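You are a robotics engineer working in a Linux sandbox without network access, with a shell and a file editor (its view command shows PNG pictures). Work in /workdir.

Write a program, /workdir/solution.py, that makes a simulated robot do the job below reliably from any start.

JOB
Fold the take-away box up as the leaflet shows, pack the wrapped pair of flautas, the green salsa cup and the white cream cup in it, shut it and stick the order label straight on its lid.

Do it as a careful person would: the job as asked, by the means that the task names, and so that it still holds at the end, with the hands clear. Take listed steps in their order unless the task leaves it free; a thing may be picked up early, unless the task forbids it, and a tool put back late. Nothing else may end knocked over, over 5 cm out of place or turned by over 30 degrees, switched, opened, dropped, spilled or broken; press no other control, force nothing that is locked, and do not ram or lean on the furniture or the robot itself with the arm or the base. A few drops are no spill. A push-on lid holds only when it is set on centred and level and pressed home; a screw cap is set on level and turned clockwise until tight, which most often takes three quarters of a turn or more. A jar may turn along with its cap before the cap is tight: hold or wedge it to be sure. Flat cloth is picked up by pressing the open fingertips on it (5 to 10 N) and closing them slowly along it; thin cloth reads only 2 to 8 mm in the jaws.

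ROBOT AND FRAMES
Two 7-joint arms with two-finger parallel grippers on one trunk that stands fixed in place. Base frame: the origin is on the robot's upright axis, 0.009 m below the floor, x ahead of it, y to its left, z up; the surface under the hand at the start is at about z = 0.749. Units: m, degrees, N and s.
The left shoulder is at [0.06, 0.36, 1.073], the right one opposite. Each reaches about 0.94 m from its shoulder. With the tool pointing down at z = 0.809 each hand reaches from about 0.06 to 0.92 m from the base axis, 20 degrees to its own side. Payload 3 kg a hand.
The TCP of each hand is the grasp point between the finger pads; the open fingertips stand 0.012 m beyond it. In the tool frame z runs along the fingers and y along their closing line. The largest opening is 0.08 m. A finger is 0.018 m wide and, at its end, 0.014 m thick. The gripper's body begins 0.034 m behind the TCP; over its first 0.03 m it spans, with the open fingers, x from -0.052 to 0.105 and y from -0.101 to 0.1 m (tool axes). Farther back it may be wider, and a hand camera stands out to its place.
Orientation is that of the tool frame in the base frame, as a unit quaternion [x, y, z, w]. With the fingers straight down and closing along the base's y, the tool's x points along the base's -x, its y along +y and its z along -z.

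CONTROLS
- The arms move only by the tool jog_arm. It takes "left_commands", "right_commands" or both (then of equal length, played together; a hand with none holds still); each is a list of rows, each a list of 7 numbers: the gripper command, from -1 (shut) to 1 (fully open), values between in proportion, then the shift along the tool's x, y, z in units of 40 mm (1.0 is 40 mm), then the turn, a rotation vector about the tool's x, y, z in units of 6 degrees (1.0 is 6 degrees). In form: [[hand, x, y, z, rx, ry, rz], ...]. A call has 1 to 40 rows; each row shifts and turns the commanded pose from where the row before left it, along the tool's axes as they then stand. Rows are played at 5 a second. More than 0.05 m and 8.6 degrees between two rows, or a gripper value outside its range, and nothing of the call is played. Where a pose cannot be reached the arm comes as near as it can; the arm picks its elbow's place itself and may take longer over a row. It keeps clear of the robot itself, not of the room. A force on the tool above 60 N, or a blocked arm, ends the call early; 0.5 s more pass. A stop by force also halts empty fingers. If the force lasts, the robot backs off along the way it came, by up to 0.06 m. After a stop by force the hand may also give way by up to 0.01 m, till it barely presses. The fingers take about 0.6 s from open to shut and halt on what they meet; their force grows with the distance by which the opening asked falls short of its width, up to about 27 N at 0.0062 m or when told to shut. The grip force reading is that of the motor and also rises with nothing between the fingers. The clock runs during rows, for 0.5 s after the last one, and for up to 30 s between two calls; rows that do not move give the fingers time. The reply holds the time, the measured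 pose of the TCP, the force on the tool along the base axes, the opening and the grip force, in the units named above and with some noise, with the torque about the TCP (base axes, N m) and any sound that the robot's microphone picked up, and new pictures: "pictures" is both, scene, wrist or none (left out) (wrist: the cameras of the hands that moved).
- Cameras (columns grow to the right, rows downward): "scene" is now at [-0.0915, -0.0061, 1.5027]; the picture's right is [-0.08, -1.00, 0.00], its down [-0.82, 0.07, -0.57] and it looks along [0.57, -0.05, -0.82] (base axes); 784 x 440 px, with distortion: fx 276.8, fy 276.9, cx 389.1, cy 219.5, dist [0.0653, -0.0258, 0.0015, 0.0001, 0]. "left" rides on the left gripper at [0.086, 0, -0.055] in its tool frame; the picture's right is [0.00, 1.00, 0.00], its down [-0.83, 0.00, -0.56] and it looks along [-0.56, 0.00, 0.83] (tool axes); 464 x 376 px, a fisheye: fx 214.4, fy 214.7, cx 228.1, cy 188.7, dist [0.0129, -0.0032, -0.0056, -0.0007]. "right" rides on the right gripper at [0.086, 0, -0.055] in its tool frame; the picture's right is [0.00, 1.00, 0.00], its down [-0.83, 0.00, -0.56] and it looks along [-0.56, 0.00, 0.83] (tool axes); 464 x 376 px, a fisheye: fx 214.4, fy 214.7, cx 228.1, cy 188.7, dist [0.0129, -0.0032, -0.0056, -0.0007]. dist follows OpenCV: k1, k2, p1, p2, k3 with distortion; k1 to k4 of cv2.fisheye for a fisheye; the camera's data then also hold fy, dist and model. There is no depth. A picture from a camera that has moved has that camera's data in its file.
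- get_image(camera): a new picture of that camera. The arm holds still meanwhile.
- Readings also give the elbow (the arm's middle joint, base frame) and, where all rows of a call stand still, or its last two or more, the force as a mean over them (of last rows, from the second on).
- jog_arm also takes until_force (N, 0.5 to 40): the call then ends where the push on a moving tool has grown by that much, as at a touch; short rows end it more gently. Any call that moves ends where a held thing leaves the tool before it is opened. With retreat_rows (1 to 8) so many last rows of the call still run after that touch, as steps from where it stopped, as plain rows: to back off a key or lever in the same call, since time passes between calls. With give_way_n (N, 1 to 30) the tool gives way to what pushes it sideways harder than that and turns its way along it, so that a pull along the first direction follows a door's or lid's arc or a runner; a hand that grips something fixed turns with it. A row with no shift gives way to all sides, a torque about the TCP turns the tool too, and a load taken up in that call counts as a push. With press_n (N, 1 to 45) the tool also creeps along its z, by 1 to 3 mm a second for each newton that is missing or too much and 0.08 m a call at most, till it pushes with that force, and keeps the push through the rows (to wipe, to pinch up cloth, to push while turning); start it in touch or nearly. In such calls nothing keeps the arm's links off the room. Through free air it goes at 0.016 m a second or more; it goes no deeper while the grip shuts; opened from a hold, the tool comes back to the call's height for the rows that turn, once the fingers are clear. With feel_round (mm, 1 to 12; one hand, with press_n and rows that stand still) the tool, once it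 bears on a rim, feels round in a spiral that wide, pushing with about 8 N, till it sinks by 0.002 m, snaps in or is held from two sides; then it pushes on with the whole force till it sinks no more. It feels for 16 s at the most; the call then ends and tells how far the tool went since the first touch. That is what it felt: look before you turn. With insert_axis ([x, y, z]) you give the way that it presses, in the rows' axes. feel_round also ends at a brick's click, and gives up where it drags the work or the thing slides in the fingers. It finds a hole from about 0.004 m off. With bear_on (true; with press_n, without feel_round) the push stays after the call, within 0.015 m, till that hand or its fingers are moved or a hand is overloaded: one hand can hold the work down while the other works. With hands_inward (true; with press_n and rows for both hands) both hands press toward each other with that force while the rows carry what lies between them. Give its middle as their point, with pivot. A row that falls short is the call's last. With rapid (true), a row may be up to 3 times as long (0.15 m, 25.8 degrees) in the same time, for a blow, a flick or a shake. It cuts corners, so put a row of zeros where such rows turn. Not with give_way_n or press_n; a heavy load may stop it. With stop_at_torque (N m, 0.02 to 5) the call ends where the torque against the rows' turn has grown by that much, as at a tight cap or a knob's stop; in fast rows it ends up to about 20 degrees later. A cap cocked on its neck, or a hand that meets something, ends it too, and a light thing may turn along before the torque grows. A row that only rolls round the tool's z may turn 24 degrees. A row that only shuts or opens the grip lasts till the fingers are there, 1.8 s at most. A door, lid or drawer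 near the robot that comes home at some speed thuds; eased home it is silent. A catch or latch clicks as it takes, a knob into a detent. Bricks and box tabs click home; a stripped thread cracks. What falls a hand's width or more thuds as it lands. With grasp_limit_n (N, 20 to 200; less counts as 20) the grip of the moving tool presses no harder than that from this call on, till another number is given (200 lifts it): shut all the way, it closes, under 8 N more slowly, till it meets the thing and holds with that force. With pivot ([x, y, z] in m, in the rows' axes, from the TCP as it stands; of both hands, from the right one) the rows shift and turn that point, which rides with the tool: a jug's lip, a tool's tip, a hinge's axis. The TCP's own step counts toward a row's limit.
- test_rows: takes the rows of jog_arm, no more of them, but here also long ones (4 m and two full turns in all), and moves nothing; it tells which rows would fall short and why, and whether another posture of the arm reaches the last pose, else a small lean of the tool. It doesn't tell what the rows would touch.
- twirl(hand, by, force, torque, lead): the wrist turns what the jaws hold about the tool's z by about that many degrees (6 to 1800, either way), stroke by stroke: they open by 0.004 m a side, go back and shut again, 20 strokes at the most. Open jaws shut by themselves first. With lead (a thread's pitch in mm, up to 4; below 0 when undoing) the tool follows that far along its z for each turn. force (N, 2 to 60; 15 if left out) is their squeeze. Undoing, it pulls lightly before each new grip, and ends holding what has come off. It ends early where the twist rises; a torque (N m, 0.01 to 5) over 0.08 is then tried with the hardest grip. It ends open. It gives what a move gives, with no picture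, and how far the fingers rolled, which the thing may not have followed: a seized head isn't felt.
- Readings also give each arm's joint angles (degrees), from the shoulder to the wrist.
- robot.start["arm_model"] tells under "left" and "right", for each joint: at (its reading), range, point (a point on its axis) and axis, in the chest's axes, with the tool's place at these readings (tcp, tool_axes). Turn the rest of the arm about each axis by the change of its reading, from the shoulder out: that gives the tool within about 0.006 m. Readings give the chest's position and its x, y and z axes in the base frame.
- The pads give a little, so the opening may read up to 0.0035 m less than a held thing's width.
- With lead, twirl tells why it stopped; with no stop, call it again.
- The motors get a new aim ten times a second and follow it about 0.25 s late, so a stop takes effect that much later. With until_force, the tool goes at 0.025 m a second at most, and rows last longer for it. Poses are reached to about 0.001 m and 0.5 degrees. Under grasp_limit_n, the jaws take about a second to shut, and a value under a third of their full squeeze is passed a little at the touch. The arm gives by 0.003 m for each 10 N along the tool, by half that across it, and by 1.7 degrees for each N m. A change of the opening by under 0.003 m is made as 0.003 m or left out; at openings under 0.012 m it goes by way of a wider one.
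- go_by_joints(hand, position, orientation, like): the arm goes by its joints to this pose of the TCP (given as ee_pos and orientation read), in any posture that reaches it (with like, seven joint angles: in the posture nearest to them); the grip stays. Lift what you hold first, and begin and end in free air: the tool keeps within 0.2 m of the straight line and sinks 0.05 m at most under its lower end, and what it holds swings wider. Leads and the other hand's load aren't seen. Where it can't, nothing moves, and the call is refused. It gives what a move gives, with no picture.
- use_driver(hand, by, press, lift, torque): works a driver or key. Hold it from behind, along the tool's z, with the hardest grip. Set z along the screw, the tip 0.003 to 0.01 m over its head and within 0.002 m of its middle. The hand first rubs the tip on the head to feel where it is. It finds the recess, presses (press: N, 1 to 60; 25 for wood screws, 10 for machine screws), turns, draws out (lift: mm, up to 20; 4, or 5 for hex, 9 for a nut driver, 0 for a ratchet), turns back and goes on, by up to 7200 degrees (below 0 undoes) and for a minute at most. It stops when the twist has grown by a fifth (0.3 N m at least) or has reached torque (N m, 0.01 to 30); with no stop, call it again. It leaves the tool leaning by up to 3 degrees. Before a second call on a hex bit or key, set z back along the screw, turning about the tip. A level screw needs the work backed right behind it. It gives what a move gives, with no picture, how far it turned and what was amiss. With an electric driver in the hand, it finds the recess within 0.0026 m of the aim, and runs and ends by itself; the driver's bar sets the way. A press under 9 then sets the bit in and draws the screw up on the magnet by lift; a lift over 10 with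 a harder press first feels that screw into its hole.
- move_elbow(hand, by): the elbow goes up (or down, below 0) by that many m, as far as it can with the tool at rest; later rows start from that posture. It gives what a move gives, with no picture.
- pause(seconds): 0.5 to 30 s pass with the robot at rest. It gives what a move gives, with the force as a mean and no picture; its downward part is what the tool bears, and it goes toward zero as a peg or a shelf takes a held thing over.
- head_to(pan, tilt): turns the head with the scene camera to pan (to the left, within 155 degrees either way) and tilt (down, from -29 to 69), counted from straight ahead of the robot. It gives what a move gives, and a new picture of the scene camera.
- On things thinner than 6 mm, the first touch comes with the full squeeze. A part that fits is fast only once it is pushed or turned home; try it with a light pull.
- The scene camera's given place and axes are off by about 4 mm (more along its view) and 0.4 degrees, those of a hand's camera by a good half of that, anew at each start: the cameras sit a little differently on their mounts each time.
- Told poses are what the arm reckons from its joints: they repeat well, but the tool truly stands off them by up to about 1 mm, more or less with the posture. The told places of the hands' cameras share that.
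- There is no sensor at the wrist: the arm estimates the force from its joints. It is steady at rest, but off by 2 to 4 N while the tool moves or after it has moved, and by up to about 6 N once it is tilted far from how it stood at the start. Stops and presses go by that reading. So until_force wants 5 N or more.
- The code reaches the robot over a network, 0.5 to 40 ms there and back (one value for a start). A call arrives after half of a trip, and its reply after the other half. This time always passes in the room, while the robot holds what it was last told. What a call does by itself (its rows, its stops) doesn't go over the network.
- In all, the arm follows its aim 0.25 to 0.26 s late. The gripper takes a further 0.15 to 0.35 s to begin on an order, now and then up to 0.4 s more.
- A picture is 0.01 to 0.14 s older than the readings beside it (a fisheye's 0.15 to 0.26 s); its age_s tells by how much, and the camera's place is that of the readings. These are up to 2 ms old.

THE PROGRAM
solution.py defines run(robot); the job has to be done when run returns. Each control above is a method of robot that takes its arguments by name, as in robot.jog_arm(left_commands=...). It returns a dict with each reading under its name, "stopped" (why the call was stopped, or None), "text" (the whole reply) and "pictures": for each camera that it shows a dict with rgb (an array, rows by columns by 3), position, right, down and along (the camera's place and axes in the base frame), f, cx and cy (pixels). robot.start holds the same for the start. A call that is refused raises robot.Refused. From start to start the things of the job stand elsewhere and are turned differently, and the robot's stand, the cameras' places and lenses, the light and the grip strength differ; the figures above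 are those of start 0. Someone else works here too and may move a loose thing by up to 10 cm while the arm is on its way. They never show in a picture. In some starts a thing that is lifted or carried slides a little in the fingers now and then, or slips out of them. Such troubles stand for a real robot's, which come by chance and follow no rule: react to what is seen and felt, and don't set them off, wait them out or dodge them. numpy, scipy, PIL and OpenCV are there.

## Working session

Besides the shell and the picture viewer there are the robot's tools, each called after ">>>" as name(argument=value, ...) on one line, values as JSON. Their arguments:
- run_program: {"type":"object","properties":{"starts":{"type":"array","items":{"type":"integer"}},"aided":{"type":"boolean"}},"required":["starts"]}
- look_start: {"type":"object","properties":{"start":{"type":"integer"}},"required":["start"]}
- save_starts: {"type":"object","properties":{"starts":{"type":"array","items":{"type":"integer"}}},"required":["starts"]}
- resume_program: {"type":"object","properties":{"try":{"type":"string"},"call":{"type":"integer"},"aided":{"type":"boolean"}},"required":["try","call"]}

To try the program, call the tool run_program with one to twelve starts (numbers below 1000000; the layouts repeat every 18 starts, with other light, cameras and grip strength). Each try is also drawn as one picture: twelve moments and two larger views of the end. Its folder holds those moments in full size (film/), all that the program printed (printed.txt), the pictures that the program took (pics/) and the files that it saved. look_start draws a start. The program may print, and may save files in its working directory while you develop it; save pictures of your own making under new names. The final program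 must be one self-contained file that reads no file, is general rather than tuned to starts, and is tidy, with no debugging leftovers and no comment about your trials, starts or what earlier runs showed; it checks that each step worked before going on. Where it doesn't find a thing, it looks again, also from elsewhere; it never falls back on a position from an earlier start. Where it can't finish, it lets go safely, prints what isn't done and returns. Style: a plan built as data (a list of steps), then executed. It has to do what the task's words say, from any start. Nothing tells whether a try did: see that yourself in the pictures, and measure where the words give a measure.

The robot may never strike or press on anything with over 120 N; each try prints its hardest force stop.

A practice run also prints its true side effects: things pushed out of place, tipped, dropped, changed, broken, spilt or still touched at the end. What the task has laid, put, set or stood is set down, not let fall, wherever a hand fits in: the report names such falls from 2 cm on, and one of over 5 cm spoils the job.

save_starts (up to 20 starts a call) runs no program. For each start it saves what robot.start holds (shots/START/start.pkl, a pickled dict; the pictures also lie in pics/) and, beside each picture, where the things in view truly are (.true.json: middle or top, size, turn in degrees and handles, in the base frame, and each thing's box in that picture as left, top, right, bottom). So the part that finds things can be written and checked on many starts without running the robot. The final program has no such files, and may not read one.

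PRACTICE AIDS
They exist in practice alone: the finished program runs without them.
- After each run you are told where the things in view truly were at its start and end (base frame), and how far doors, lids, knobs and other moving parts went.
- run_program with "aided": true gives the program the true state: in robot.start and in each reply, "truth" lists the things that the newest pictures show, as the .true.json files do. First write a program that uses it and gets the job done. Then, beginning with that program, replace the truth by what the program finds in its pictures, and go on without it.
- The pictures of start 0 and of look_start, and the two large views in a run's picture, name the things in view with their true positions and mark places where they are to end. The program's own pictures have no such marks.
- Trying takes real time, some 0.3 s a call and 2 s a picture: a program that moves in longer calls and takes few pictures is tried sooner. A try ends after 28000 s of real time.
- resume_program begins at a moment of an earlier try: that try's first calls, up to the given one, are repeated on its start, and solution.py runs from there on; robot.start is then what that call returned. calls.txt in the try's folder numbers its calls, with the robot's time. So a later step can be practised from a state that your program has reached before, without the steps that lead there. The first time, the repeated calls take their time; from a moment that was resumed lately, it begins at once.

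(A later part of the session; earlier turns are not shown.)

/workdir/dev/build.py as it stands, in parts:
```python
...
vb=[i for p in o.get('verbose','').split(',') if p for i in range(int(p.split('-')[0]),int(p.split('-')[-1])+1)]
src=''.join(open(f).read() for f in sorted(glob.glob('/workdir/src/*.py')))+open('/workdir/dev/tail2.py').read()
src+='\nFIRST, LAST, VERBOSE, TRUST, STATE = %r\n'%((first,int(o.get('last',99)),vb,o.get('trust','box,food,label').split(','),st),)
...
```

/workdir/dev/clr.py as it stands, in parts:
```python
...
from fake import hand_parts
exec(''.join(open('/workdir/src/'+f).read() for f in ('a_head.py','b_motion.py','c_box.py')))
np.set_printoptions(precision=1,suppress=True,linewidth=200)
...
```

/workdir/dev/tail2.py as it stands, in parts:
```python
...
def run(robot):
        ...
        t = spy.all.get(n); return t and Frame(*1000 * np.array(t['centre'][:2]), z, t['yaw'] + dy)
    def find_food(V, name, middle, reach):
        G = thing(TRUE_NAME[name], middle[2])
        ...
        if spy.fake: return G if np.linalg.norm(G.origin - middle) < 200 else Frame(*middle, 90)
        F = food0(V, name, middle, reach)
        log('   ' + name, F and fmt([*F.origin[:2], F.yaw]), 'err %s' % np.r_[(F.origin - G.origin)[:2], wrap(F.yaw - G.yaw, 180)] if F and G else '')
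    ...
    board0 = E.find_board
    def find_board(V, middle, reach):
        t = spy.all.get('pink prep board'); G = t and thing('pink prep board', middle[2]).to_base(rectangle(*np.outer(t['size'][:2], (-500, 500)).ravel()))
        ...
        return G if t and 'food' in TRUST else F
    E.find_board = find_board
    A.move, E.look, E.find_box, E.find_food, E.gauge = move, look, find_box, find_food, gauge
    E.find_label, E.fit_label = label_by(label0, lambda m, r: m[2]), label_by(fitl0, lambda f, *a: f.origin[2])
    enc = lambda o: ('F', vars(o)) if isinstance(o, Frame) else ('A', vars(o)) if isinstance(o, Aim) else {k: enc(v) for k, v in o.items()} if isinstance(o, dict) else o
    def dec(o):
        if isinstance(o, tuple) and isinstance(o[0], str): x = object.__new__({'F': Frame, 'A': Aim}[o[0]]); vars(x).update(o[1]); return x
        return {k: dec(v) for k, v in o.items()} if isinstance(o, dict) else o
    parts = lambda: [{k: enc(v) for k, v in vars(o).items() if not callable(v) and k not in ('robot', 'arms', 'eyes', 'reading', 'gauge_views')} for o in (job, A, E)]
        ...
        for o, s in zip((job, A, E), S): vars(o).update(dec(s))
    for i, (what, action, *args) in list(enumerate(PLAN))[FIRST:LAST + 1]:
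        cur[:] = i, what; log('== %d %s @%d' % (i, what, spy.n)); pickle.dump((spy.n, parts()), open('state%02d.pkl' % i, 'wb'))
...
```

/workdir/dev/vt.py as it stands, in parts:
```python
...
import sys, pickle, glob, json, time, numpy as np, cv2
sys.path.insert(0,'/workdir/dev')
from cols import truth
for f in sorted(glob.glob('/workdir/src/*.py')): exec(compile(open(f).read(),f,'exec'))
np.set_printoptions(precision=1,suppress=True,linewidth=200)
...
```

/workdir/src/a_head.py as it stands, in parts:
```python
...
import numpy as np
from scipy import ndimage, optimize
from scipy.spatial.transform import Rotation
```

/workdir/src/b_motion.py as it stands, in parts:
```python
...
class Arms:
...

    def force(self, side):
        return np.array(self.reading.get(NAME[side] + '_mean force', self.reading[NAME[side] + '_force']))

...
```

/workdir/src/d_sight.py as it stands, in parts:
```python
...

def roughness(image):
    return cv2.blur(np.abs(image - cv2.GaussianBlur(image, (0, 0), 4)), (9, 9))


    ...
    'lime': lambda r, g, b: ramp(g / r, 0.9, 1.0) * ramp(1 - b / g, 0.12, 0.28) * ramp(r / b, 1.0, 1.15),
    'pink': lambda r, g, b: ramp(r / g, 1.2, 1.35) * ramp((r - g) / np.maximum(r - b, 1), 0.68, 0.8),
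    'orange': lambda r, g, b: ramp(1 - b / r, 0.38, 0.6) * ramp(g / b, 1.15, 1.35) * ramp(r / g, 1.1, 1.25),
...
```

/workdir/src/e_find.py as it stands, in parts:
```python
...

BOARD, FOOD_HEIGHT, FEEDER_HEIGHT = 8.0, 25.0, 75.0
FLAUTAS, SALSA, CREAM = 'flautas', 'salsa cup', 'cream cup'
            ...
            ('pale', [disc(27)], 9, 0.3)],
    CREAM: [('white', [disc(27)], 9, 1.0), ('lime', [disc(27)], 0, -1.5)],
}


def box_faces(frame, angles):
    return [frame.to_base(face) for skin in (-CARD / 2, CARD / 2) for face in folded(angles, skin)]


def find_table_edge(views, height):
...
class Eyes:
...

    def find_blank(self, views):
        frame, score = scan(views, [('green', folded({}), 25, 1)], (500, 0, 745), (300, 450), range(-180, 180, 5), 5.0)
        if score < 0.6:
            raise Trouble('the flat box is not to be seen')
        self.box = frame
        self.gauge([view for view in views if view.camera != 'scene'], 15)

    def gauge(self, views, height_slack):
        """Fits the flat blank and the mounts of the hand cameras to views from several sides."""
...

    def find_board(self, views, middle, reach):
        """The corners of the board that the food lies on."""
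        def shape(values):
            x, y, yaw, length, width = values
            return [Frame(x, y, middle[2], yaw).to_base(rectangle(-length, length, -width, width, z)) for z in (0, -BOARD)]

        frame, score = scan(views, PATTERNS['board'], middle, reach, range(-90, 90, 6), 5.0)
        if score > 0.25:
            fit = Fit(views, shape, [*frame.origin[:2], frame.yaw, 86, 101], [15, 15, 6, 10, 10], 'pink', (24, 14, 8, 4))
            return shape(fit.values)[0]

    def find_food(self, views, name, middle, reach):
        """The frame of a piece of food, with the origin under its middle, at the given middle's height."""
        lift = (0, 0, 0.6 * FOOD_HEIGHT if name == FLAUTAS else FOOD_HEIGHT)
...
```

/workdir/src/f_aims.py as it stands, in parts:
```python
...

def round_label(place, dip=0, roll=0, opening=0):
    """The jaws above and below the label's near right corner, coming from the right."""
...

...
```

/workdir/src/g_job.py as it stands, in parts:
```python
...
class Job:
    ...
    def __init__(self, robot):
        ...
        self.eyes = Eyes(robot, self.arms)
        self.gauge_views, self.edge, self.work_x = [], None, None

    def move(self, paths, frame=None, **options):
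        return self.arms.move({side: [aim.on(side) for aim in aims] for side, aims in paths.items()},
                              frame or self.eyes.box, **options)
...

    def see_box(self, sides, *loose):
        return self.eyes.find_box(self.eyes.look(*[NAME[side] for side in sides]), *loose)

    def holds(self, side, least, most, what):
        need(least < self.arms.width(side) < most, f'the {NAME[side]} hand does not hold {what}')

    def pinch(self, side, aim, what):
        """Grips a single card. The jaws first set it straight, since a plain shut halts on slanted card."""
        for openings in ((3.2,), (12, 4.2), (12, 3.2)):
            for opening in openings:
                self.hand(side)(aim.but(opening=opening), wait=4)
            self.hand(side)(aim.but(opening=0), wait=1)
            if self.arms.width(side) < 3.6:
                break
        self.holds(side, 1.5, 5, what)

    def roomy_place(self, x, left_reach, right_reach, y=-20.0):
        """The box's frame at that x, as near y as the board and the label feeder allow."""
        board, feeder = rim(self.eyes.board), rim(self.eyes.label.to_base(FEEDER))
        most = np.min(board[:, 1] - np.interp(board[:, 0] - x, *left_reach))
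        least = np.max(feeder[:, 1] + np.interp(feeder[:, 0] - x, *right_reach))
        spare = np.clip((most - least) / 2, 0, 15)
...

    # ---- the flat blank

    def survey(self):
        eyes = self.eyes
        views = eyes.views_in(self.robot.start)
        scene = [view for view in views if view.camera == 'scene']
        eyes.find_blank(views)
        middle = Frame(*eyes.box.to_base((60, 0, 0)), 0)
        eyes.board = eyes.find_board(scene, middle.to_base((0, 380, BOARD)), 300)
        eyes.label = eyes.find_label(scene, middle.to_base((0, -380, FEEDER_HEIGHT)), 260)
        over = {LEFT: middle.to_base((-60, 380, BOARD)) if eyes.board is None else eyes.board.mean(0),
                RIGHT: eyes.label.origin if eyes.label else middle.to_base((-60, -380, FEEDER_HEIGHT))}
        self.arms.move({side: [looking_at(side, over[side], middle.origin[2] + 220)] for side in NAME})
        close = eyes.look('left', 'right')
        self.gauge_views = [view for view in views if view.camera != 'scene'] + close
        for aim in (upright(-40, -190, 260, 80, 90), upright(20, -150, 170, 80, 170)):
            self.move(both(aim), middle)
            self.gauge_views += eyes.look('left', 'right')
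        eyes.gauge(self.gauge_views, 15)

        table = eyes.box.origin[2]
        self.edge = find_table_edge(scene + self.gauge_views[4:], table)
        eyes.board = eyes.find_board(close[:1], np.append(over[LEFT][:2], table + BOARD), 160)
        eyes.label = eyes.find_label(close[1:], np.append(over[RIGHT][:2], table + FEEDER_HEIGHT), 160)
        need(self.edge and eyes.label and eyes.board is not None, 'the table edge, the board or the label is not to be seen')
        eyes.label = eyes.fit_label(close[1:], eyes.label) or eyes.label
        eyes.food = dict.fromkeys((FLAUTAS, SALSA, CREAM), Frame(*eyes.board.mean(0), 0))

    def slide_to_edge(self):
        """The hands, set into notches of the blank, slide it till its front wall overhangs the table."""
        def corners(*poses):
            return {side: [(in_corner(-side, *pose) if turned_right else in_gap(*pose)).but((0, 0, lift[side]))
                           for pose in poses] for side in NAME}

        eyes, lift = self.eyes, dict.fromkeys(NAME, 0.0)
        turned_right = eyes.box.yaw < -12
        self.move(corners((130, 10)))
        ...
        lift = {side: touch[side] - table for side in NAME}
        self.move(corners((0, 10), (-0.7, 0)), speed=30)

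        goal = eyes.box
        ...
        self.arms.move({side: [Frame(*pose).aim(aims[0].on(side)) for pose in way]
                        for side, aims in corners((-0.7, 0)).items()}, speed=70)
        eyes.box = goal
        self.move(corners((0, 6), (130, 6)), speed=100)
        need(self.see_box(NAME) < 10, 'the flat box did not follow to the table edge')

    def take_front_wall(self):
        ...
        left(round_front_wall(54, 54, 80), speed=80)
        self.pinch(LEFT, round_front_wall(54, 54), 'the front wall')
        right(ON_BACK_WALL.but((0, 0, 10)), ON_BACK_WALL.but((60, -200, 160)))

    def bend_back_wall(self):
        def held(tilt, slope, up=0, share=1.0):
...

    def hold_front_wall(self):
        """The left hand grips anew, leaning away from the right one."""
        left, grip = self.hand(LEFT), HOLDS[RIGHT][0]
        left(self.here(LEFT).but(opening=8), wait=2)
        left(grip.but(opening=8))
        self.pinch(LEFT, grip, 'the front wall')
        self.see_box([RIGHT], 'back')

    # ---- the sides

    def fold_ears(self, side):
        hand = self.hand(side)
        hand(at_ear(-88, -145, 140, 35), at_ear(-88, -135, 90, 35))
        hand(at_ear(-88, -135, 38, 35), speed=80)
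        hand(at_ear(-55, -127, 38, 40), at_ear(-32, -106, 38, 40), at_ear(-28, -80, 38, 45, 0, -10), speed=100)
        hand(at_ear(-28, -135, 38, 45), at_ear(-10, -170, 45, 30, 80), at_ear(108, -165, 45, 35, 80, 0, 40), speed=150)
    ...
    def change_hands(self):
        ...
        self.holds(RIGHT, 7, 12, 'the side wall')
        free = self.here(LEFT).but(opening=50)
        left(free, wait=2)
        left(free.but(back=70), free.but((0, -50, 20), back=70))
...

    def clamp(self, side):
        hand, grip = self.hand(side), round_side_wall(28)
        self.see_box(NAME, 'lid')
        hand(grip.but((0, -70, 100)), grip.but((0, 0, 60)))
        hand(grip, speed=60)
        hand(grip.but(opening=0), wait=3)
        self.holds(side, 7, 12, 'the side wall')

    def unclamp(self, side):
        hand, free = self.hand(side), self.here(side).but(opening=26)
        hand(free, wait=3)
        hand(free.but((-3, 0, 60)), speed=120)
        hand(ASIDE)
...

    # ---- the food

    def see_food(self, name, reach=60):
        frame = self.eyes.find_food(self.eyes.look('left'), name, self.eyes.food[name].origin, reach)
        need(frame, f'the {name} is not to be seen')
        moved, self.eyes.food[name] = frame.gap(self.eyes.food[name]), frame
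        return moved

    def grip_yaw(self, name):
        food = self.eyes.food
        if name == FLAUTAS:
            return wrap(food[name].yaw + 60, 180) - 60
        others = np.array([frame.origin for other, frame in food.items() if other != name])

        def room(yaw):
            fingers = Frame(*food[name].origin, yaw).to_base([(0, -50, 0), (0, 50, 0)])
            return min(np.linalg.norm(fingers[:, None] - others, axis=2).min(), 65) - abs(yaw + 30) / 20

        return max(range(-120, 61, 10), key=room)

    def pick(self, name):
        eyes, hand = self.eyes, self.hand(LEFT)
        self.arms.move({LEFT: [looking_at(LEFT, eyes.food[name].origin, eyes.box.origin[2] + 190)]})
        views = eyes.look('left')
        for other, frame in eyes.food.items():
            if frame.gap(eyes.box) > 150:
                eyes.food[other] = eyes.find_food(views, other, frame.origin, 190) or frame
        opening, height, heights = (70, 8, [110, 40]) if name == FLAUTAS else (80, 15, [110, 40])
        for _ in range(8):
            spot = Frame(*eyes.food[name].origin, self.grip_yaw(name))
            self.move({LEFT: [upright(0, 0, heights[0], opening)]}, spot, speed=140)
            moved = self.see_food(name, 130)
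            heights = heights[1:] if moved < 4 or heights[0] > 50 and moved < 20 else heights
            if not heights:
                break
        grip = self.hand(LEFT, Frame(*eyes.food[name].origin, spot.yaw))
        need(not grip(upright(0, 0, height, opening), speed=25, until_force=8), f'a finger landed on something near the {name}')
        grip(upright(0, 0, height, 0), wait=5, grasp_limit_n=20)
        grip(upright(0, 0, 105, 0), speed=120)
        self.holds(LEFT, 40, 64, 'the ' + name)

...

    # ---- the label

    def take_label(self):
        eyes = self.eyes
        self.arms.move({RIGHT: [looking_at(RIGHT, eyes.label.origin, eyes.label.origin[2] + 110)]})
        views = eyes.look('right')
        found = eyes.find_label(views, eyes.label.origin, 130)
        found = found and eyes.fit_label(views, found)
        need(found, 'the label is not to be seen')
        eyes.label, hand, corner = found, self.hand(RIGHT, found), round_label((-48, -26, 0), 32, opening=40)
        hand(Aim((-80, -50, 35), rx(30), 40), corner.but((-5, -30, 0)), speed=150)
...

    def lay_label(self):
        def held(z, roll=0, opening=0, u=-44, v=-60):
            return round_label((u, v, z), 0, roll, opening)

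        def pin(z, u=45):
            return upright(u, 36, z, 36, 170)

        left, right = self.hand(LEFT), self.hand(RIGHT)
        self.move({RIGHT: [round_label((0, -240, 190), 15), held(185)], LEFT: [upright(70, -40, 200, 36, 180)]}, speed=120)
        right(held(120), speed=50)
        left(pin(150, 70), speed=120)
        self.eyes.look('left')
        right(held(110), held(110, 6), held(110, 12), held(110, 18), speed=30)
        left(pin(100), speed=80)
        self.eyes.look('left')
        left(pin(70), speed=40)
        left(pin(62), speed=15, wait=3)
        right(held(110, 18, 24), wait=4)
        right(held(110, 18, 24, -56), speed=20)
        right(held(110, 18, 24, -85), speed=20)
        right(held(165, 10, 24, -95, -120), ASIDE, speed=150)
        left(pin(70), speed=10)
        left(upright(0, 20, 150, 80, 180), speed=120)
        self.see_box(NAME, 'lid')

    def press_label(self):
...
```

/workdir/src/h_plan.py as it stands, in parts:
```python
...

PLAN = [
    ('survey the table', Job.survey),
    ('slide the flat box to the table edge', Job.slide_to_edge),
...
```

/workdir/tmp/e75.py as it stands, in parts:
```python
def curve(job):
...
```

```bash
cd /workdir && cat > dev/ed.py <<'E'
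import re
def sub(f, a, b):
    p='/workdir/'+(f if '/' in f else 'src/'+f+'.py'); s=open(p).read(); assert s.count(a)==1, (f, s.count(a), a[:60]); open(p,'w').write(s.replace(a,b))
def meth(f, name, new):
    """replace a whole def (any indent)"""
    p='/workdir/src/'+f+'.py'; s=open(p).read()
    m=re.search(r'^( *)def %s\(.*\n(?:(?:\1 .*)?\n)*?(?=\n*(?:\Z|(?!\1 |\n)))'%name, s, re.M); assert m, name
    open(p,'w').write(s[:m.start()]+new.lstrip('\n')+s[m.end():])
E
python - <<'E'
exec(open('dev/ed.py').read())
sub('a_head','from scipy import ndimage, optimize','from scipy import ndimage')
sub('d_sight','''def roughness(image):''','''def filled(paint):
    return np.maximum(paint, ndimage.binary_erosion(ndimage.binary_fill_holes(paint > 0.4)))


def roughness(image):''')
sub('d_sight',"'pink': lambda r, g, b: ramp(r / g, 1.2, 1.35) * ramp((r - g) / np.maximum(r - b, 1), 0.68, 0.8),","'pink': lambda r, g, b: filled(ramp(r / g, 1.2, 1.35) * ramp((r - g) / np.maximum(r - b, 1), 0.68, 0.8)),")
sub('d_sight',"    'pale':","    'dim white': lambda r, g, b: ramp(greyness(r, g, b), 0.62, 0.78) * ramp(r, 25, 55),\n    'pale':")
sub('e_find','''    CREAM: [('white', [disc(27)], 9, 1.0), ('lime', [disc(27)], 0, -1.5)],
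}
''','''    CREAM: [('white', [disc(27)], 9, 1.0), ('lime', [disc(27)], 0, -1.5)],
}
PACKED_PATTERNS = {
    FLAUTAS: PATTERNS[FLAUTAS],
    SALSA: [('dim white', [disc(18)], 6, 1.0)],
    CREAM: [('dim white', [disc(27)], 6, 1.0)],
}
''')
meth('e_find','find_board','''
    def find_board(self, views, middle, reach):
        """The corners of the board that the food lies on."""
        def shape(values):
            x, y, yaw, length, width = values
            return [Frame(x, y, middle[2], yaw).to_base(rectangle(-length, length, -width, width, z)) for z in (0, -BOARD)]

        frame, score = scan(views, PATTERNS['board'], middle, reach, range(-90, 90, 6), 5.0)
        if score < 0.35:
            return None
        fit = Fit(views, shape, [*frame.origin[:2], frame.yaw, 86, 101], [15, 15, 6, 10, 10], 'pink', (24, 14, 8, 4))
        return shape(fit.values)[0]
''')
meth('e_find','find_food','''
    def find_food(self, views, name, middle, reach, patterns=PATTERNS):
        """The frame of a piece of food, with the origin under its middle, at the given middle's height."""
        lift = (0, 0, 0.6 * FOOD_HEIGHT if name == FLAUTAS else FOOD_HEIGHT)
        frame, score = scan(views, patterns[name], np.add(middle, lift), reach, range(-90, 90, 6) if name == FLAUTAS else (0,))
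        if score < 0.33:
            return None
        frame, _ = scan(views, patterns[name], frame.origin, 8, frame.yaw + np.arange(-6, 7) if name == FLAUTAS else (0,), 1.0)
        return Frame(*(frame.origin - lift), frame.yaw)

    def measure_cup(self, views, frame):
        """The diameter of a cup's lid."""
        fits = [Fit(views, lambda values: [disc(values[3])[::2] * 1.008 + values[:3]],
                    [*frame.to_base((0, 0, FOOD_HEIGHT - 1.5)), radius], [4, 4, 2, 4], reaches=(6, 4, 3))
                for radius in (31, 29, 27, 25)]
        return 2 * max(fits, key=lambda fit: fit.share - ramp(abs(fit.values[3] - 27.5), 4, 8)).values[3]
''')
E
cat > tmp/v3.py <<'E'
exec(open('/workdir/dev/vt.py').read())
E=Eyes(None,None); seen=set()
for f in sorted(glob.glob('/workdir/runs/*/look000.pkl'))[::-1]:
    s=f.split('_')[1].split('/')[0]
    d=load_look(f)
    if s in seen or d['step'][0]: continue
    seen.add(s); t=d['T']['pink prep board']; c=1000*np.array(t['centre']); c[2]+=4
    G=Frame(*c,t['yaw']).to_base(rectangle(*np.outer(t['size'][:2], (-500, 500)).ravel()))
    P=E.find_board(d['views'][:1],c+(10,10,0),160); print(s,np.linalg.norm(P[:,None]-G,axis=2).min(1))
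o=[]
for s in range(54):
    t=truth(s).get('pink prep board')
    if not t: continue
    c=1000*np.array(t['centre']); P=E.find_board([start_views(s)['scene']],np.array([480,330,c[2]+4]),300); o.append(None if P is None else round(np.linalg.norm(P.mean(0)-c)))
print(o)
TN={SALSA:'green salsa cup',CREAM:'white cream cup'}
for r,k in (('070_start14',24),('073_start0',28),('073_start12',28)):
    d=load_look(f'/workdir/runs/{r}/look{k:03d}.pkl')
    for n in TN:
        if TN[n] in d['T']:
            c=1000*np.array(d['T'][TN[n]]['centre'])+(0,0,12); F,sc=scan(d['views'],PACKED_PATTERNS[n],c,35); print(r,n,F.origin-c,round(sc,2))
E
python tmp/v3.py
```

```text
start3 [3.1 2.9 2.  2.1]
start13 [1.6 1.9 6.3 6.2]
start12 [4.9 3.  4.5 5.9]
start5 [2.1 1.  4.2 4.8]
start2 [4.2 6.  5.  2.4]
start1 [1.4 1.7 2.7 2.5]
start0 [0.7 1.6 2.3 1. ]
start14 [4.2 2.6 2.6 4.1]
[26, 19, 8, 9, 17, 11, 30, 9, 31, 13, 17, 6, 11, 20, 25, 31, 31, 17, 23, 20, 7, 11, 15, 6, 26, 7, 28, 20, 28, 30, 36, 23, 23, 7, 24, 5, 21, 13, 6, 8, 26, 10, 18, 8, 30, 4, 23, 4, 16, 26, 34, 13, 29, 16]
070_start14 salsa cup [2. 0. 0.] 0.79
070_start14 cream cup [  8. -22.   0.] 0.38
073_start0 salsa cup [2. 0. 0.] 0.77
073_start0 cream cup [4. 2. 0.] 0.71
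073_start12 salsa cup [0. 2. 0.] 0.57
073_start12 cream cup [4. 4. 0.] 0.69
```

```bash
cd /workdir && python - <<'E'
exec(open('dev/ed.py').read())
sub('f_aims','''def round_label(''','''def round_about(place, step=110):
    """A place, and four others around it."""
    return [np.add(place, (x * step, y * step, 0)) for x, y in ((0, 0), (1, 0), (0, 1), (-1, 0), (0, -1))]


def round_label(''')
meth('g_job','see_box','''
    def see_box(self, sides, *loose):
        """Measures the box with the cameras of these free hands; where that fails, again from higher up."""
        cameras = [NAME[side] for side in sides]
        try:
            return self.eyes.find_box(self.eyes.look(*cameras), *loose)
        except Trouble:
            aims = {side: self.arms.aim[side] for side in sides}
            self.arms.move({side: [aim.but((0, 0, 80))] for side, aim in aims.items()}, speed=120)
            views = self.eyes.look(*cameras, 'scene')
            return self.eyes.find_box(views, *loose)

    def search(self, side, places, height, find, what):
        """Looks down on one place after the other, till find gives something for the views and the place."""
        for place in places:
            self.arms.move({side: [looking_at(side, place, self.eyes.box.origin[2] + height)]})
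            found = find(self.eyes.look(NAME[side]), place)
            if found is not None:
                return found
        raise Trouble(f'the {what} is not to be seen')
''')
meth('e_find','find_label','''
    def find_label(self, views, middle, reach=160):
        """The frame of the label on its feeder, with x toward its far end."""
        frame, score = scan(views, PATTERNS['label'], middle, reach, range(-72, 73, 4), 4.0)
        if score < 0.35:
            return None
        return frame if views[0].camera == 'scene' else self.fit_label(views, frame)
''')
sub('e_find','def find_board(self, views, middle, reach):','def find_board(self, views, middle, reach=160):')
meth('g_job','survey','''
    def survey(self):
        """Finds the blank, the board, the label and the table's edge, and gauges the hand cameras on the blank."""
        eyes = self.eyes
        views = eyes.views_in(self.robot.start)
        for pan in (20, -20):
            if eyes.find_blank(views):
                break
            reply = self.robot.head_to(pan=pan, tilt=55)
            views += eyes.views_in(reply)
        need(eyes.box or eyes.find_blank(views), 'the flat box is not to be seen')
        scene = [view for view in views if view.camera == 'scene']
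        middle = Frame(*eyes.box.to_base((60, 0, 0)), 0)
        over = {LEFT: middle.to_base((-30, 380, BOARD)), RIGHT: middle.to_base((-30, -380, FEEDER_HEIGHT))}
        board, label = eyes.find_board(scene, over[LEFT], 300), eyes.find_label(scene, over[RIGHT], 260)
        over = {LEFT: over[LEFT] if board is None else board.mean(0), RIGHT: label.origin if label else over[RIGHT]}
        self.arms.move({side: [looking_at(side, over[side], middle.origin[2] + 220)] for side in NAME})
        close = eyes.look('left', 'right')
        self.gauge_views = [view for view in views if view.camera != 'scene'] + close
        for aim in (upright(-40, -190, 260, 80, 90), upright(20, -150, 170, 80, 170)):
            self.move(both(aim), middle)
            self.gauge_views += eyes.look('left', 'right')
        eyes.gauge(self.gauge_views, 15)

        table = eyes.box.origin[2]
        self.edge = find_table_edge(scene + self.gauge_views[4:], table) or find_table_edge(self.gauge_views, table)
        need(self.edge, "the table's edge is not to be seen")
        over[LEFT][2], over[RIGHT][2] = table + BOARD, table + FEEDER_HEIGHT
        eyes.board, eyes.label = eyes.find_board(close[:1], over[LEFT]), eyes.find_label(close[1:], over[RIGHT])
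        if eyes.board is None:
            eyes.board = self.search(LEFT, round_about(over[LEFT]), 240, eyes.find_board, 'board')
        eyes.label = eyes.label or self.search(RIGHT, round_about(over[RIGHT]), 200, eyes.find_label, 'label')
        eyes.food = dict.fromkeys((FLAUTAS, SALSA, CREAM), Frame(*eyes.board.mean(0), 0))
''')
meth('e_find','find_blank','''
    def find_blank(self, views):
        frame, score = scan(views, [('green', folded({}), 25, 1)], (500, 0, 745), (300, 450), range(-180, 180, 5), 5.0)
        if score > 0.6:
            self.box = frame
            self.gauge([view for view in views if view.camera != 'scene'], 15)
        return self.box
''')
sub('g_job','''        self.move(corners((0, 10), (-0.7, 0)), speed=30)
''','''        self.move(corners((0.5, 10), (0.5, 1)), speed=30)
''')
sub('g_job','corners((-0.7, 0)).items()}, speed=70)','corners((0.5, 1)).items()}, speed=50)')
sub('g_job','''        self.move(corners((0, 6), (130, 6)), speed=100)
        need(self.see_box(NAME) < 10, 'the flat box did not follow to the table edge')
''','''        self.move(corners((1, 6), (130, 6)), speed=100)
        self.see_box(NAME)
        miss = *goal.from_base(eyes.box.origin)[:2], eyes.box.yaw - goal.yaw
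        need(np.all(np.abs(miss) < (8, 16, 4)), 'the flat box did not follow to the table edge')
''')
sub('g_job','''        right(ON_BACK_WALL.but((0, 0, 10)), ON_BACK_WALL.but((60, -200, 160)))
''','''        right(ON_BACK_WALL.but((0, 0, 10)), ON_BACK_WALL.but((60, -200, 160)))
        self.arms.move({RIGHT: [looking_at(RIGHT, self.eyes.box.to_base((60, -360, 0)), self.eyes.box.origin[2] + 200)]})
''')
meth('g_job','hold_front_wall','''
    def hold_front_wall(self):
        """The right hand keeps the wall up while the left one grips anew, leaning out of the way."""
        left, right, grip = self.hand(LEFT), self.hand(RIGHT), HOLDS[RIGHT][0]
        helping = round_front_wall(0, 90, 30, v=-60, out=22)
        right(helping.but(back=70))
        right(helping, speed=80)
        self.pinch(RIGHT, helping, 'the front wall')
        left(self.here(LEFT).but(opening=14), wait=2)
        left(grip.but(opening=14))
        self.pinch(LEFT, grip.but((0, 0, 1)), 'the front wall')
        right(helping, wait=3)
        self.move({RIGHT: [helping.but(back=70), ASIDE], LEFT: [grip.but((0, 0, -1))]})
        self.see_box([RIGHT], 'back')
''')
s=open('src/g_job.py').read()
a=s.index('    # ---- the food'); b=s.index('    # ---- the label')
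s=s[:a]+'''    # ---- the food

    def see_food(self, name, views, place, reach=190):
        """Finds a piece of food near a place, on the board or beside it."""
        eyes, table = self.eyes, self.eyes.box.origin[2]
        frame = eyes.find_food(views, name, (*place[:2], table + BOARD), reach)
        if frame and cv2.pointPolygonTest(np.float32(eyes.board[:, :2]), frame.origin[:2].tolist(), True) < -15:
            frame = eyes.find_food(views, name, (*frame.origin[:2], table), 20)
        eyes.food[name] = frame or eyes.food[name]
        return frame

    def see_packed(self, name, u, v, reach):
        """Looks for a piece of food near that place in the box. Gives its place there."""
        eyes = self.eyes
        for aim in (upright(-10, 0, 115, 80, 90), upright(0, 0, 130, 80))[::1 if name == FLAUTAS else -1]:
            self.hand(LEFT)(aim, speed=150)
            frame = eyes.find_food(eyes.look('left'), name, eyes.box.to_base((u, v, CARD)), reach, PACKED_PATTERNS)
            if frame:
                return eyes.box.from_base(frame.origin)
        return None

    def grip_yaw(self, name):
        food = self.eyes.food
        if name == FLAUTAS:
            return wrap(food[name].yaw + 60, 180) - 60
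        others = np.array([frame.origin for other, frame in food.items() if other != name] + [self.eyes.box.origin])

        def room(yaw):
            fingers = Frame(*food[name].origin, yaw).to_base([(0, -50, 0), (0, 50, 0)])
            return min(np.linalg.norm(fingers[:, None] - others, axis=2).min(), 65) - abs(yaw + 30) / 20

        return max(range(-120, 61, 10), key=room)

    def hover_over(self, name, opening):
        """Comes down over a piece of food, following it if it is moved. Gives the views of it where it lies."""
        def all_food(views, place):
            return {other: self.see_food(other, views, place) for other in eyes.food}[name]

        eyes, heights, views = self.eyes, [110, 40], []
        places = [eyes.food[name].origin, eyes.box.to_base((0, 200, 0)), *round_about(eyes.board.mean(0))]
        self.search(LEFT, places, 190, all_food, name)
        for _ in range(8):
            old = eyes.food[name]
            self.hand(LEFT, Frame(*old.origin, self.grip_yaw(name)))(upright(0, 0, heights[0], opening), speed=140)
            views += eyes.look('left')
            new = self.see_food(name, views[-1:], old.origin, 130)
            need(new, f'the {name} is no longer to be seen')
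            moved = np.linalg.norm(new.origin - old.origin) + abs(wrap(new.yaw - old.yaw, 180)) / 2
            views = views if moved < 5 else views[-1:]
            heights = heights[1:] if moved < (20 if heights[0] > 50 else 5) else heights
            if not heights:
                return views
        raise Trouble(f'the {name} does not lie still')

    def pick(self, name):
        """Takes a piece of food with a light grip. Gives its width and the opening asked."""
        eyes, (opening, height) = self.eyes, (70, 8) if name == FLAUTAS else (80, 15)
        views = self.hover_over(name, opening)
        width = FLAUTAS_WIDTH if name == FLAUTAS else eyes.measure_cup(views, eyes.food[name])
        yaw = lean_and_yaw(self.arms.aim[LEFT].attitude, LEFT)[1]
        hand = self.hand(LEFT, Frame(*eyes.food[name].origin, yaw))
        hand(upright(0, 0, 36, width + 18), wait=1)
        need(not hand(upright(0, 0, height, width + 18), speed=25, until_force=8), f'a finger landed beside the {name}')
        # An opening just under the width may make the jaws shut hard, so each order goes well under it.
        for grip in (width - 4.3, width - 7.5):
            hand(upright(0, 0, height, grip), wait=4)
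            if self.arms.squeeze(LEFT) > 2:
                break
        hand(upright(0, 0, 100, grip), speed=100)
        return width, grip

    def carries(self, name):
        need(self.arms.squeeze(LEFT) > 1.5, f'the {name} is not in the fingers')

    def pack_flautas(self):
        def held(u, z, opening=None, v=0):
            return Aim((u, v, z), rz(90) @ rx(-8), opening or grip)

        hand, (width, grip) = self.hand(LEFT), self.pick(FLAUTAS)
        self.carries(FLAUTAS)
        hand(held(-30, 115, v=-170), held(-20, 110), speed=150)
        self.carries(FLAUTAS)
        hand(held(0, 72), held(0, 38), speed=60)
        hand(held(0, 26), speed=20)
        hand(held(0, 26, width + 8), wait=4)
        hand(held(-4, 80, width + 8), speed=80)
        place = self.see_packed(FLAUTAS, 0, 0, 50)
        need(place is not None, 'the flautas are not in the box')
        del self.eyes.food[FLAUTAS]
        v = -np.clip(place[1], -30, 30)
        hand(upright(-90, v, 90, 80, 90), speed=120)
        hand(upright(-90, v, 30, 80, 90), speed=70)
        hand(upright(-90, v, 20, 80, 90), upright(-46, v, 20, 80, 90), speed=30)
        hand(upright(-56, v, 20, 80, 90), upright(-56, v, 100, 80, 90), speed=80)
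        place = self.see_packed(FLAUTAS, 20, 0, 50)
        need(place is not None and place[0] > 22, 'the flautas leave no room for the cups')
        hand(upright(-30, -200, 150, 80, 90))

    def pack_cup(self, name, v):
        hand, (width, grip) = self.hand(LEFT), self.pick(name)
        self.carries(name)
        hand(upright(-30, -200, 108, grip), upright(-24, v, 100, grip), speed=150)
        self.carries(name)
        hand(upright(-24, v, 32, grip), speed=60)
        hand(upright(-24, v, 22, grip), speed=20)
        hand(upright(-24, v, 22, width + 5), wait=4)
        hand(upright(-24, v, 40, width + 5), speed=50)
        if name == SALSA:  # it is pushed on to the right, to make room for the other cup
            hand(upright(-24, -26, 40, 13), speed=60, wait=2)
            hand(upright(-24, -26, 22, 13), upright(-24, 61 - width, 22, 13), speed=35)
            hand(upright(-24, -10, 22, 13), upright(-24, -10, 50, 13), speed=60)
            v = 81 - width / 2
        hand(self.here(LEFT).but((0, 0, 60)), speed=100)
        need(self.see_packed(name, -24, -v, 24) is not None, f'the {name} is not in the box')
        del self.eyes.food[name]
        hand(upright(-30, -200, 150, 80))

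'''+s[b:]
open('src/g_job.py','w').write(s)
sub('e_find',"BOARD, FOOD_HEIGHT, FEEDER_HEIGHT = 8.0, 25.0, 75.0","BOARD, FOOD_HEIGHT, FLAUTAS_WIDTH, FEEDER_HEIGHT = 8.0, 25.0, 50.0, 75.0")
sub('b_motion','''    def force(self, side):''','''    def squeeze(self, side):
        return self.reading[NAME[side] + '_grasp_force']

    def force(self, side):''')
sub('g_job','''        self.arms.move({RIGHT: [looking_at(RIGHT, eyes.label.origin, eyes.label.origin[2] + 110)]})
        views = eyes.look('right')
        found = eyes.find_label(views, eyes.label.origin, 130)
        found = found and eyes.fit_label(views, found)
        need(found, 'the label is not to be seen')
        eyes.label, hand, corner = found, self.hand(RIGHT, found), round_label''','''        eyes.label = self.search(RIGHT, round_about(eyes.label.origin), FEEDER_HEIGHT + 110, eyes.find_label, 'label')
        hand, corner = self.hand(RIGHT, eyes.label), round_label''')
meth('g_job','lay_label','''
    def lay_label(self):
        """The label's drooping far end is set on the lid and pinned there, then the right fingers slide off it."""
        def held(z, roll=0, opening=0, u=-35, v=-60):
            return round_label((u, v, z), 0, roll, opening)

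        def pin(z):
            return upright(50, 36, z, 36, 170)

        left, right = self.hand(LEFT), self.hand(RIGHT)
        self.move({RIGHT: [round_label((0, -240, 190), 15), held(185)], LEFT: [upright(70, -40, 200, 80, 180)]}, speed=120)
        right(held(120), speed=50)
        left(upright(75, 30, 150, 80, 170), speed=120)
        self.eyes.look('left', 'right')
        right(held(110), held(110, 6), held(110, 12), held(110, 18), speed=30)
        left(pin(100), speed=80)
        left(pin(72), speed=40)
        left(pin(63), speed=15, wait=3)
        right(held(110, 18, 24), wait=4)
        right(held(110, 18, 24, -76), speed=20)
        right(held(165, 10, 24, -90, -120), ASIDE, speed=150)
        left(pin(72), speed=10)
        left(upright(0, 20, 150, 80, 180), speed=120)
        self.see_box(NAME, 'lid')
''')
# dev tail
t='dev/tail2.py'
sub(t,'def find_food(V, name, middle, reach):','def find_food(V, name, middle, reach, *p):')
sub(t,'F = food0(V, name, middle, reach)','F = food0(V, name, middle, reach, *p)')
sub(t,'def find_board(V, middle, reach):','def find_board(V, middle, reach=160):')
sub(t,'lambda m, r: m[2]','lambda m, *r: m[2]')
sub(t,'''    E.find_board = find_board
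''','''    E.find_board = find_board
    cup0 = E.measure_cup
    def measure_cup(V, F):
        if spy.fake: return 55
        D = cup0(V, F); t = spy.all.get('green salsa cup'); log('   cup D %.1f' % D, t and 1000 * t['size'][0], len(V)); return D
    E.measure_cup = measure_cup
''')
E
python dev/build.py && sh dev/dryall.sh 2 5
```

```text
2 | 4:arms-24(w7/w5) 7:feeder-4(rw7) 33:table-8(rbody) 
5 | 4:arms-28(w7/w5) 5:joint2(r4) 6:feeder12(rbody) 7:feeder6(rw7) 33:joint4(r4) 
```

```bash
cd /workdir && sed -i 's/helping = round_front_wall(0, 90, 30, v=-60, out=22)/helping = round_front_wall(0, 90, 30, v=-80, out=30)/' src/g_job.py && python dev/build.py last=5 && sh dev/dryall.sh; awk '/^==/{s=$2} s==4' tmp/d/5.txt | cut -c1-170
```

```text
0 | 2:platform5(lfB) 4:joint1(r4) 4:IK-3() 5:joint1(r4) 5:IK-7() 
1 |  
2 |  
3 |  
4 |  
5 | 5:joint2(r4) 
6 | 2:platform6(lbody) 5:joint3(r6) 
7 |  
8 |  
9 |  
10 |  
11 |  
12 |  
13 |  
14 |  
15 |  
16 |  
17 |  
== 4 hold the front wall @26
 t57 R[-62 -115 102] w30.0  
 t59 R[-62 -80 41] w30.0  
 t60 R[-62 -80 41] w3.2  
 t61 R[-62 -80 41] w0.0  
 t62 L[-62 76 39] w14.0  
 t64 L[-62 80 42] w14.0  
 t65 L[-62 80 43] w3.2  
 t66 L[-62 80 43] w0.0  
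 t68 R[-62 -80 41] w30.0  
 t71 R[-20 -205 170] w80.0 L[-62 80 41] w0.0  
```

```bash
cd /workdir && python - <<'E'
exec(open('dev/ed.py').read())
s=open('src/h_plan.py').read()
s=re.sub(r"^    \(", "    step(", s, flags=re.M)
s=s.replace('PLAN = [','''Step = namedtuple('Step', 'what action arguments tries')


def step(what, action, *arguments, tries=1):
    return Step(what, action, arguments, tries)


PLAN = [''')
for k,n in (('survey',2),('slide_to_edge',4),('clamp',3),('pack_flautas',4),('pack_cup',4),('take_label',2)):
    s=re.sub(r'(Job\.%s\b.*)\),'%k, r'\1, tries=%d),'%n, s)
s+='''

def perform(job, planned):
    """Tries a step as often as the plan allows. Tells whether it worked."""
    for attempt in range(planned.tries):
        try:
            if attempt:
                job.back_off()
            planned.action(job, *planned.arguments)
            return True
        except (Trouble, job.robot.Refused) as trouble:
            print(f'Trying to {planned.what}: {trouble}')
    return False


def run(robot):
    job = Job(robot)
    for index, planned in enumerate(PLAN):
        if not perform(job, planned):
            print('Not done:', ', '.join(later.what for later in PLAN[index:]))
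            perform(job, step('let go', Job.give_up, tries=2))
            return
    print('The box is folded, packed, shut and labelled.')
'''
open('src/h_plan.py','w').write(s)
sub('a_head','import re\n','import re\nfrom collections import namedtuple\n')
sub('g_job','''        self.gauge_views, self.edge, self.work_x = [], None, None
''','''        self.gauge_views, self.edge, self.work_x = [], None, None
        self.holder = None  # the side whose hand holds the box
        self.load = None  # the width of the food in the left hand, and the opening that holds it
''')
sub('g_job','''    def search(self''','''    def box_moved(self, *sides):
        """Checks that the box still stands where it was, and follows it if not."""
        known = self.eyes.box
        if self.see_box(sides) > 6:
            return True
        self.eyes.box = known
        return False

    def search(self''')
sub('g_job','''    # ---- the flat blank
''','''    def back_off(self):
        """The hands that don't hold the box draw back along their fingers and rise."""
        clear = (self.eyes.box.origin[2] if self.eyes.box else 0) + 150
        for side in NAME:
            aim = self.arms.aim[side]
            if side != self.holder and aim.place[2] < clear:
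                out = aim.but(back=50)
                self.arms.move({side: [out, out.but((0, 0, max(clear - out.place[2], 0)))]}, speed=80)

    def give_up(self):
        """Sets down what is carried, opens the hands and takes them clear."""
        if self.load and self.arms.squeeze(LEFT) > 1.5:
            self.back_off()
            hand = self.hand(LEFT, self.load[2])
            hand(upright(0, 0, 120, self.load[1]), upright(0, 0, 30, self.load[1]), speed=100)
            hand(upright(0, 0, 8, self.load[1]), speed=25, until_force=6)
        self.holder = self.load = None
        self.arms.move({side: [aim.but(opening=min(self.arms.width(side) + 20, 80))] for side, aim in self.arms.aim.items()},
                       wait=4)
        self.back_off()

    # ---- the flat blank
''')
sub('g_job',"""        self.pinch(LEFT, round_front_wall(54, 54), 'the front wall')
""","""        self.pinch(LEFT, round_front_wall(54, 54), 'the front wall')
        self.holder = LEFT
""")
sub('g_job',"""        free = self.here(LEFT).but(opening=50)
""","""        self.holder, free = RIGHT, self.here(LEFT).but(opening=50)
""")
meth('g_job','clamp','''
    def clamp(self, side):
        hand, grip = self.hand(side), round_side_wall(28)
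        self.see_box(NAME, 'lid')
        hand(grip.but((0, -70, 100)), grip.but((0, 0, 60)))
        need(not self.box_moved(*NAME), 'the box has been moved')
        hand(grip, speed=60)
        hand(grip.but(opening=0), wait=3)
        self.holds(side, 7, 12, 'the side wall')
        self.holder = side
''')
sub('g_job',"""        hand(free, wait=3)
        hand(free.but((-3, 0, 60)), speed=120)""","""        self.holder = None
        hand(free, wait=3)
        hand(free.but((-3, 0, 60)), speed=120)""")
sub('g_job',"""        hand(upright(0, 0, 100, grip), speed=100)
        return width, grip
""","""        self.load = width, grip, Frame(*eyes.food[name].origin, yaw)
        hand(upright(0, 0, 100, grip), speed=100)
        self.carries(name)
        return width, grip
""")
sub('g_job',"""        eyes, (opening, height) = self.eyes, (70, 8) if name == FLAUTAS else (80, 15)
""","""        if self.load and self.arms.squeeze(LEFT) > 1.5:
            return self.load[:2]
        eyes, (opening, height) = self.eyes, (70, 8) if name == FLAUTAS else (80, 15)
""")
sub('g_job',"""        self.carries(FLAUTAS)
        hand(held(-30, 115, v=-170), held(-20, 110), speed=150)
        self.carries(FLAUTAS)
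""","""        hand(held(-30, 115, v=-170), held(-20, 110), speed=150)
        need(not self.box_moved(RIGHT), 'the box has been moved')
        self.carries(FLAUTAS)
""")
sub('g_job',"""        self.carries(name)
        hand(upright(-30, -200, 108, grip), upright(-24, v, 100, grip), speed=150)
""","""        hand(upright(-30, -200, 108, grip), upright(-24, v, 100, grip), speed=150)
        need(not self.box_moved(RIGHT), 'the box has been moved')
""")
t='dev/tail2.py'
s=open(t).read(); a=s.index('    for i, (what, action, *args) in')
s=s[:a]+'''    for i, P in list(enumerate(PLAN))[FIRST:LAST + 1]:
        cur[:] = i, P.what; log('== %d %s @%d' % (i, P.what, spy.n)); pickle.dump((spy.n, parts()), open('state%02d.pkl' % i, 'wb'))
        def action(*a):
            try: P.action(*a)
            except Exception as e:
                log('TROUBLE', e if isinstance(e, Trouble) else traceback.format_exc()); look('left', 'right'); raise
        try: ok = perform(job, P._replace(action=action))
        except Exception: ok = False
        if not ok: log('GAVE UP'); return
        if i == 0: log('   edge', job.edge.origin, job.edge.yaw)
    log('END', state_line(spy.all, E.box))
'''
s=s.replace("if isinstance(o, dict) else o\n    def dec","if isinstance(o, dict) else [enc(v) for v in o] if isinstance(o, tuple) else o\n    def dec").replace("        return {k: dec(v) for k, v in o.items()} if isinstance(o, dict) else o","        return {k: dec(v) for k, v in o.items()} if isinstance(o, dict) else tuple(map(dec, o)) if isinstance(o, list) else o")
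open(t,'w').write(s)
E
cat > dev/sum.sh <<'E'
# short summary of the last N runs: steps reached, troubles, odd replies
for d in $(ls -d /workdir/runs/* | tail -${1:-1}); do echo "#### $(basename $d)"; awk '/^==/{s=$2; w=$0} /TROUBLE|FAILED|stopped|short|thud|crack|Error|reach|clear|cup D/{if($1!="==" && $0 !~ /TOUCH|left the tool/) {sub(/hand out of reach, approached as far as the arm can/,"SHORT"); print s":"substr($0,1,190)}} END{if($1!="END")print w; else print $0}' $d/log.txt | tr -s ' '; done
E
python dev/build.py && sh dev/dryall.sh 7; python dev/build.py trust=
```

```text
7 | 33:joint1(r2) 
```

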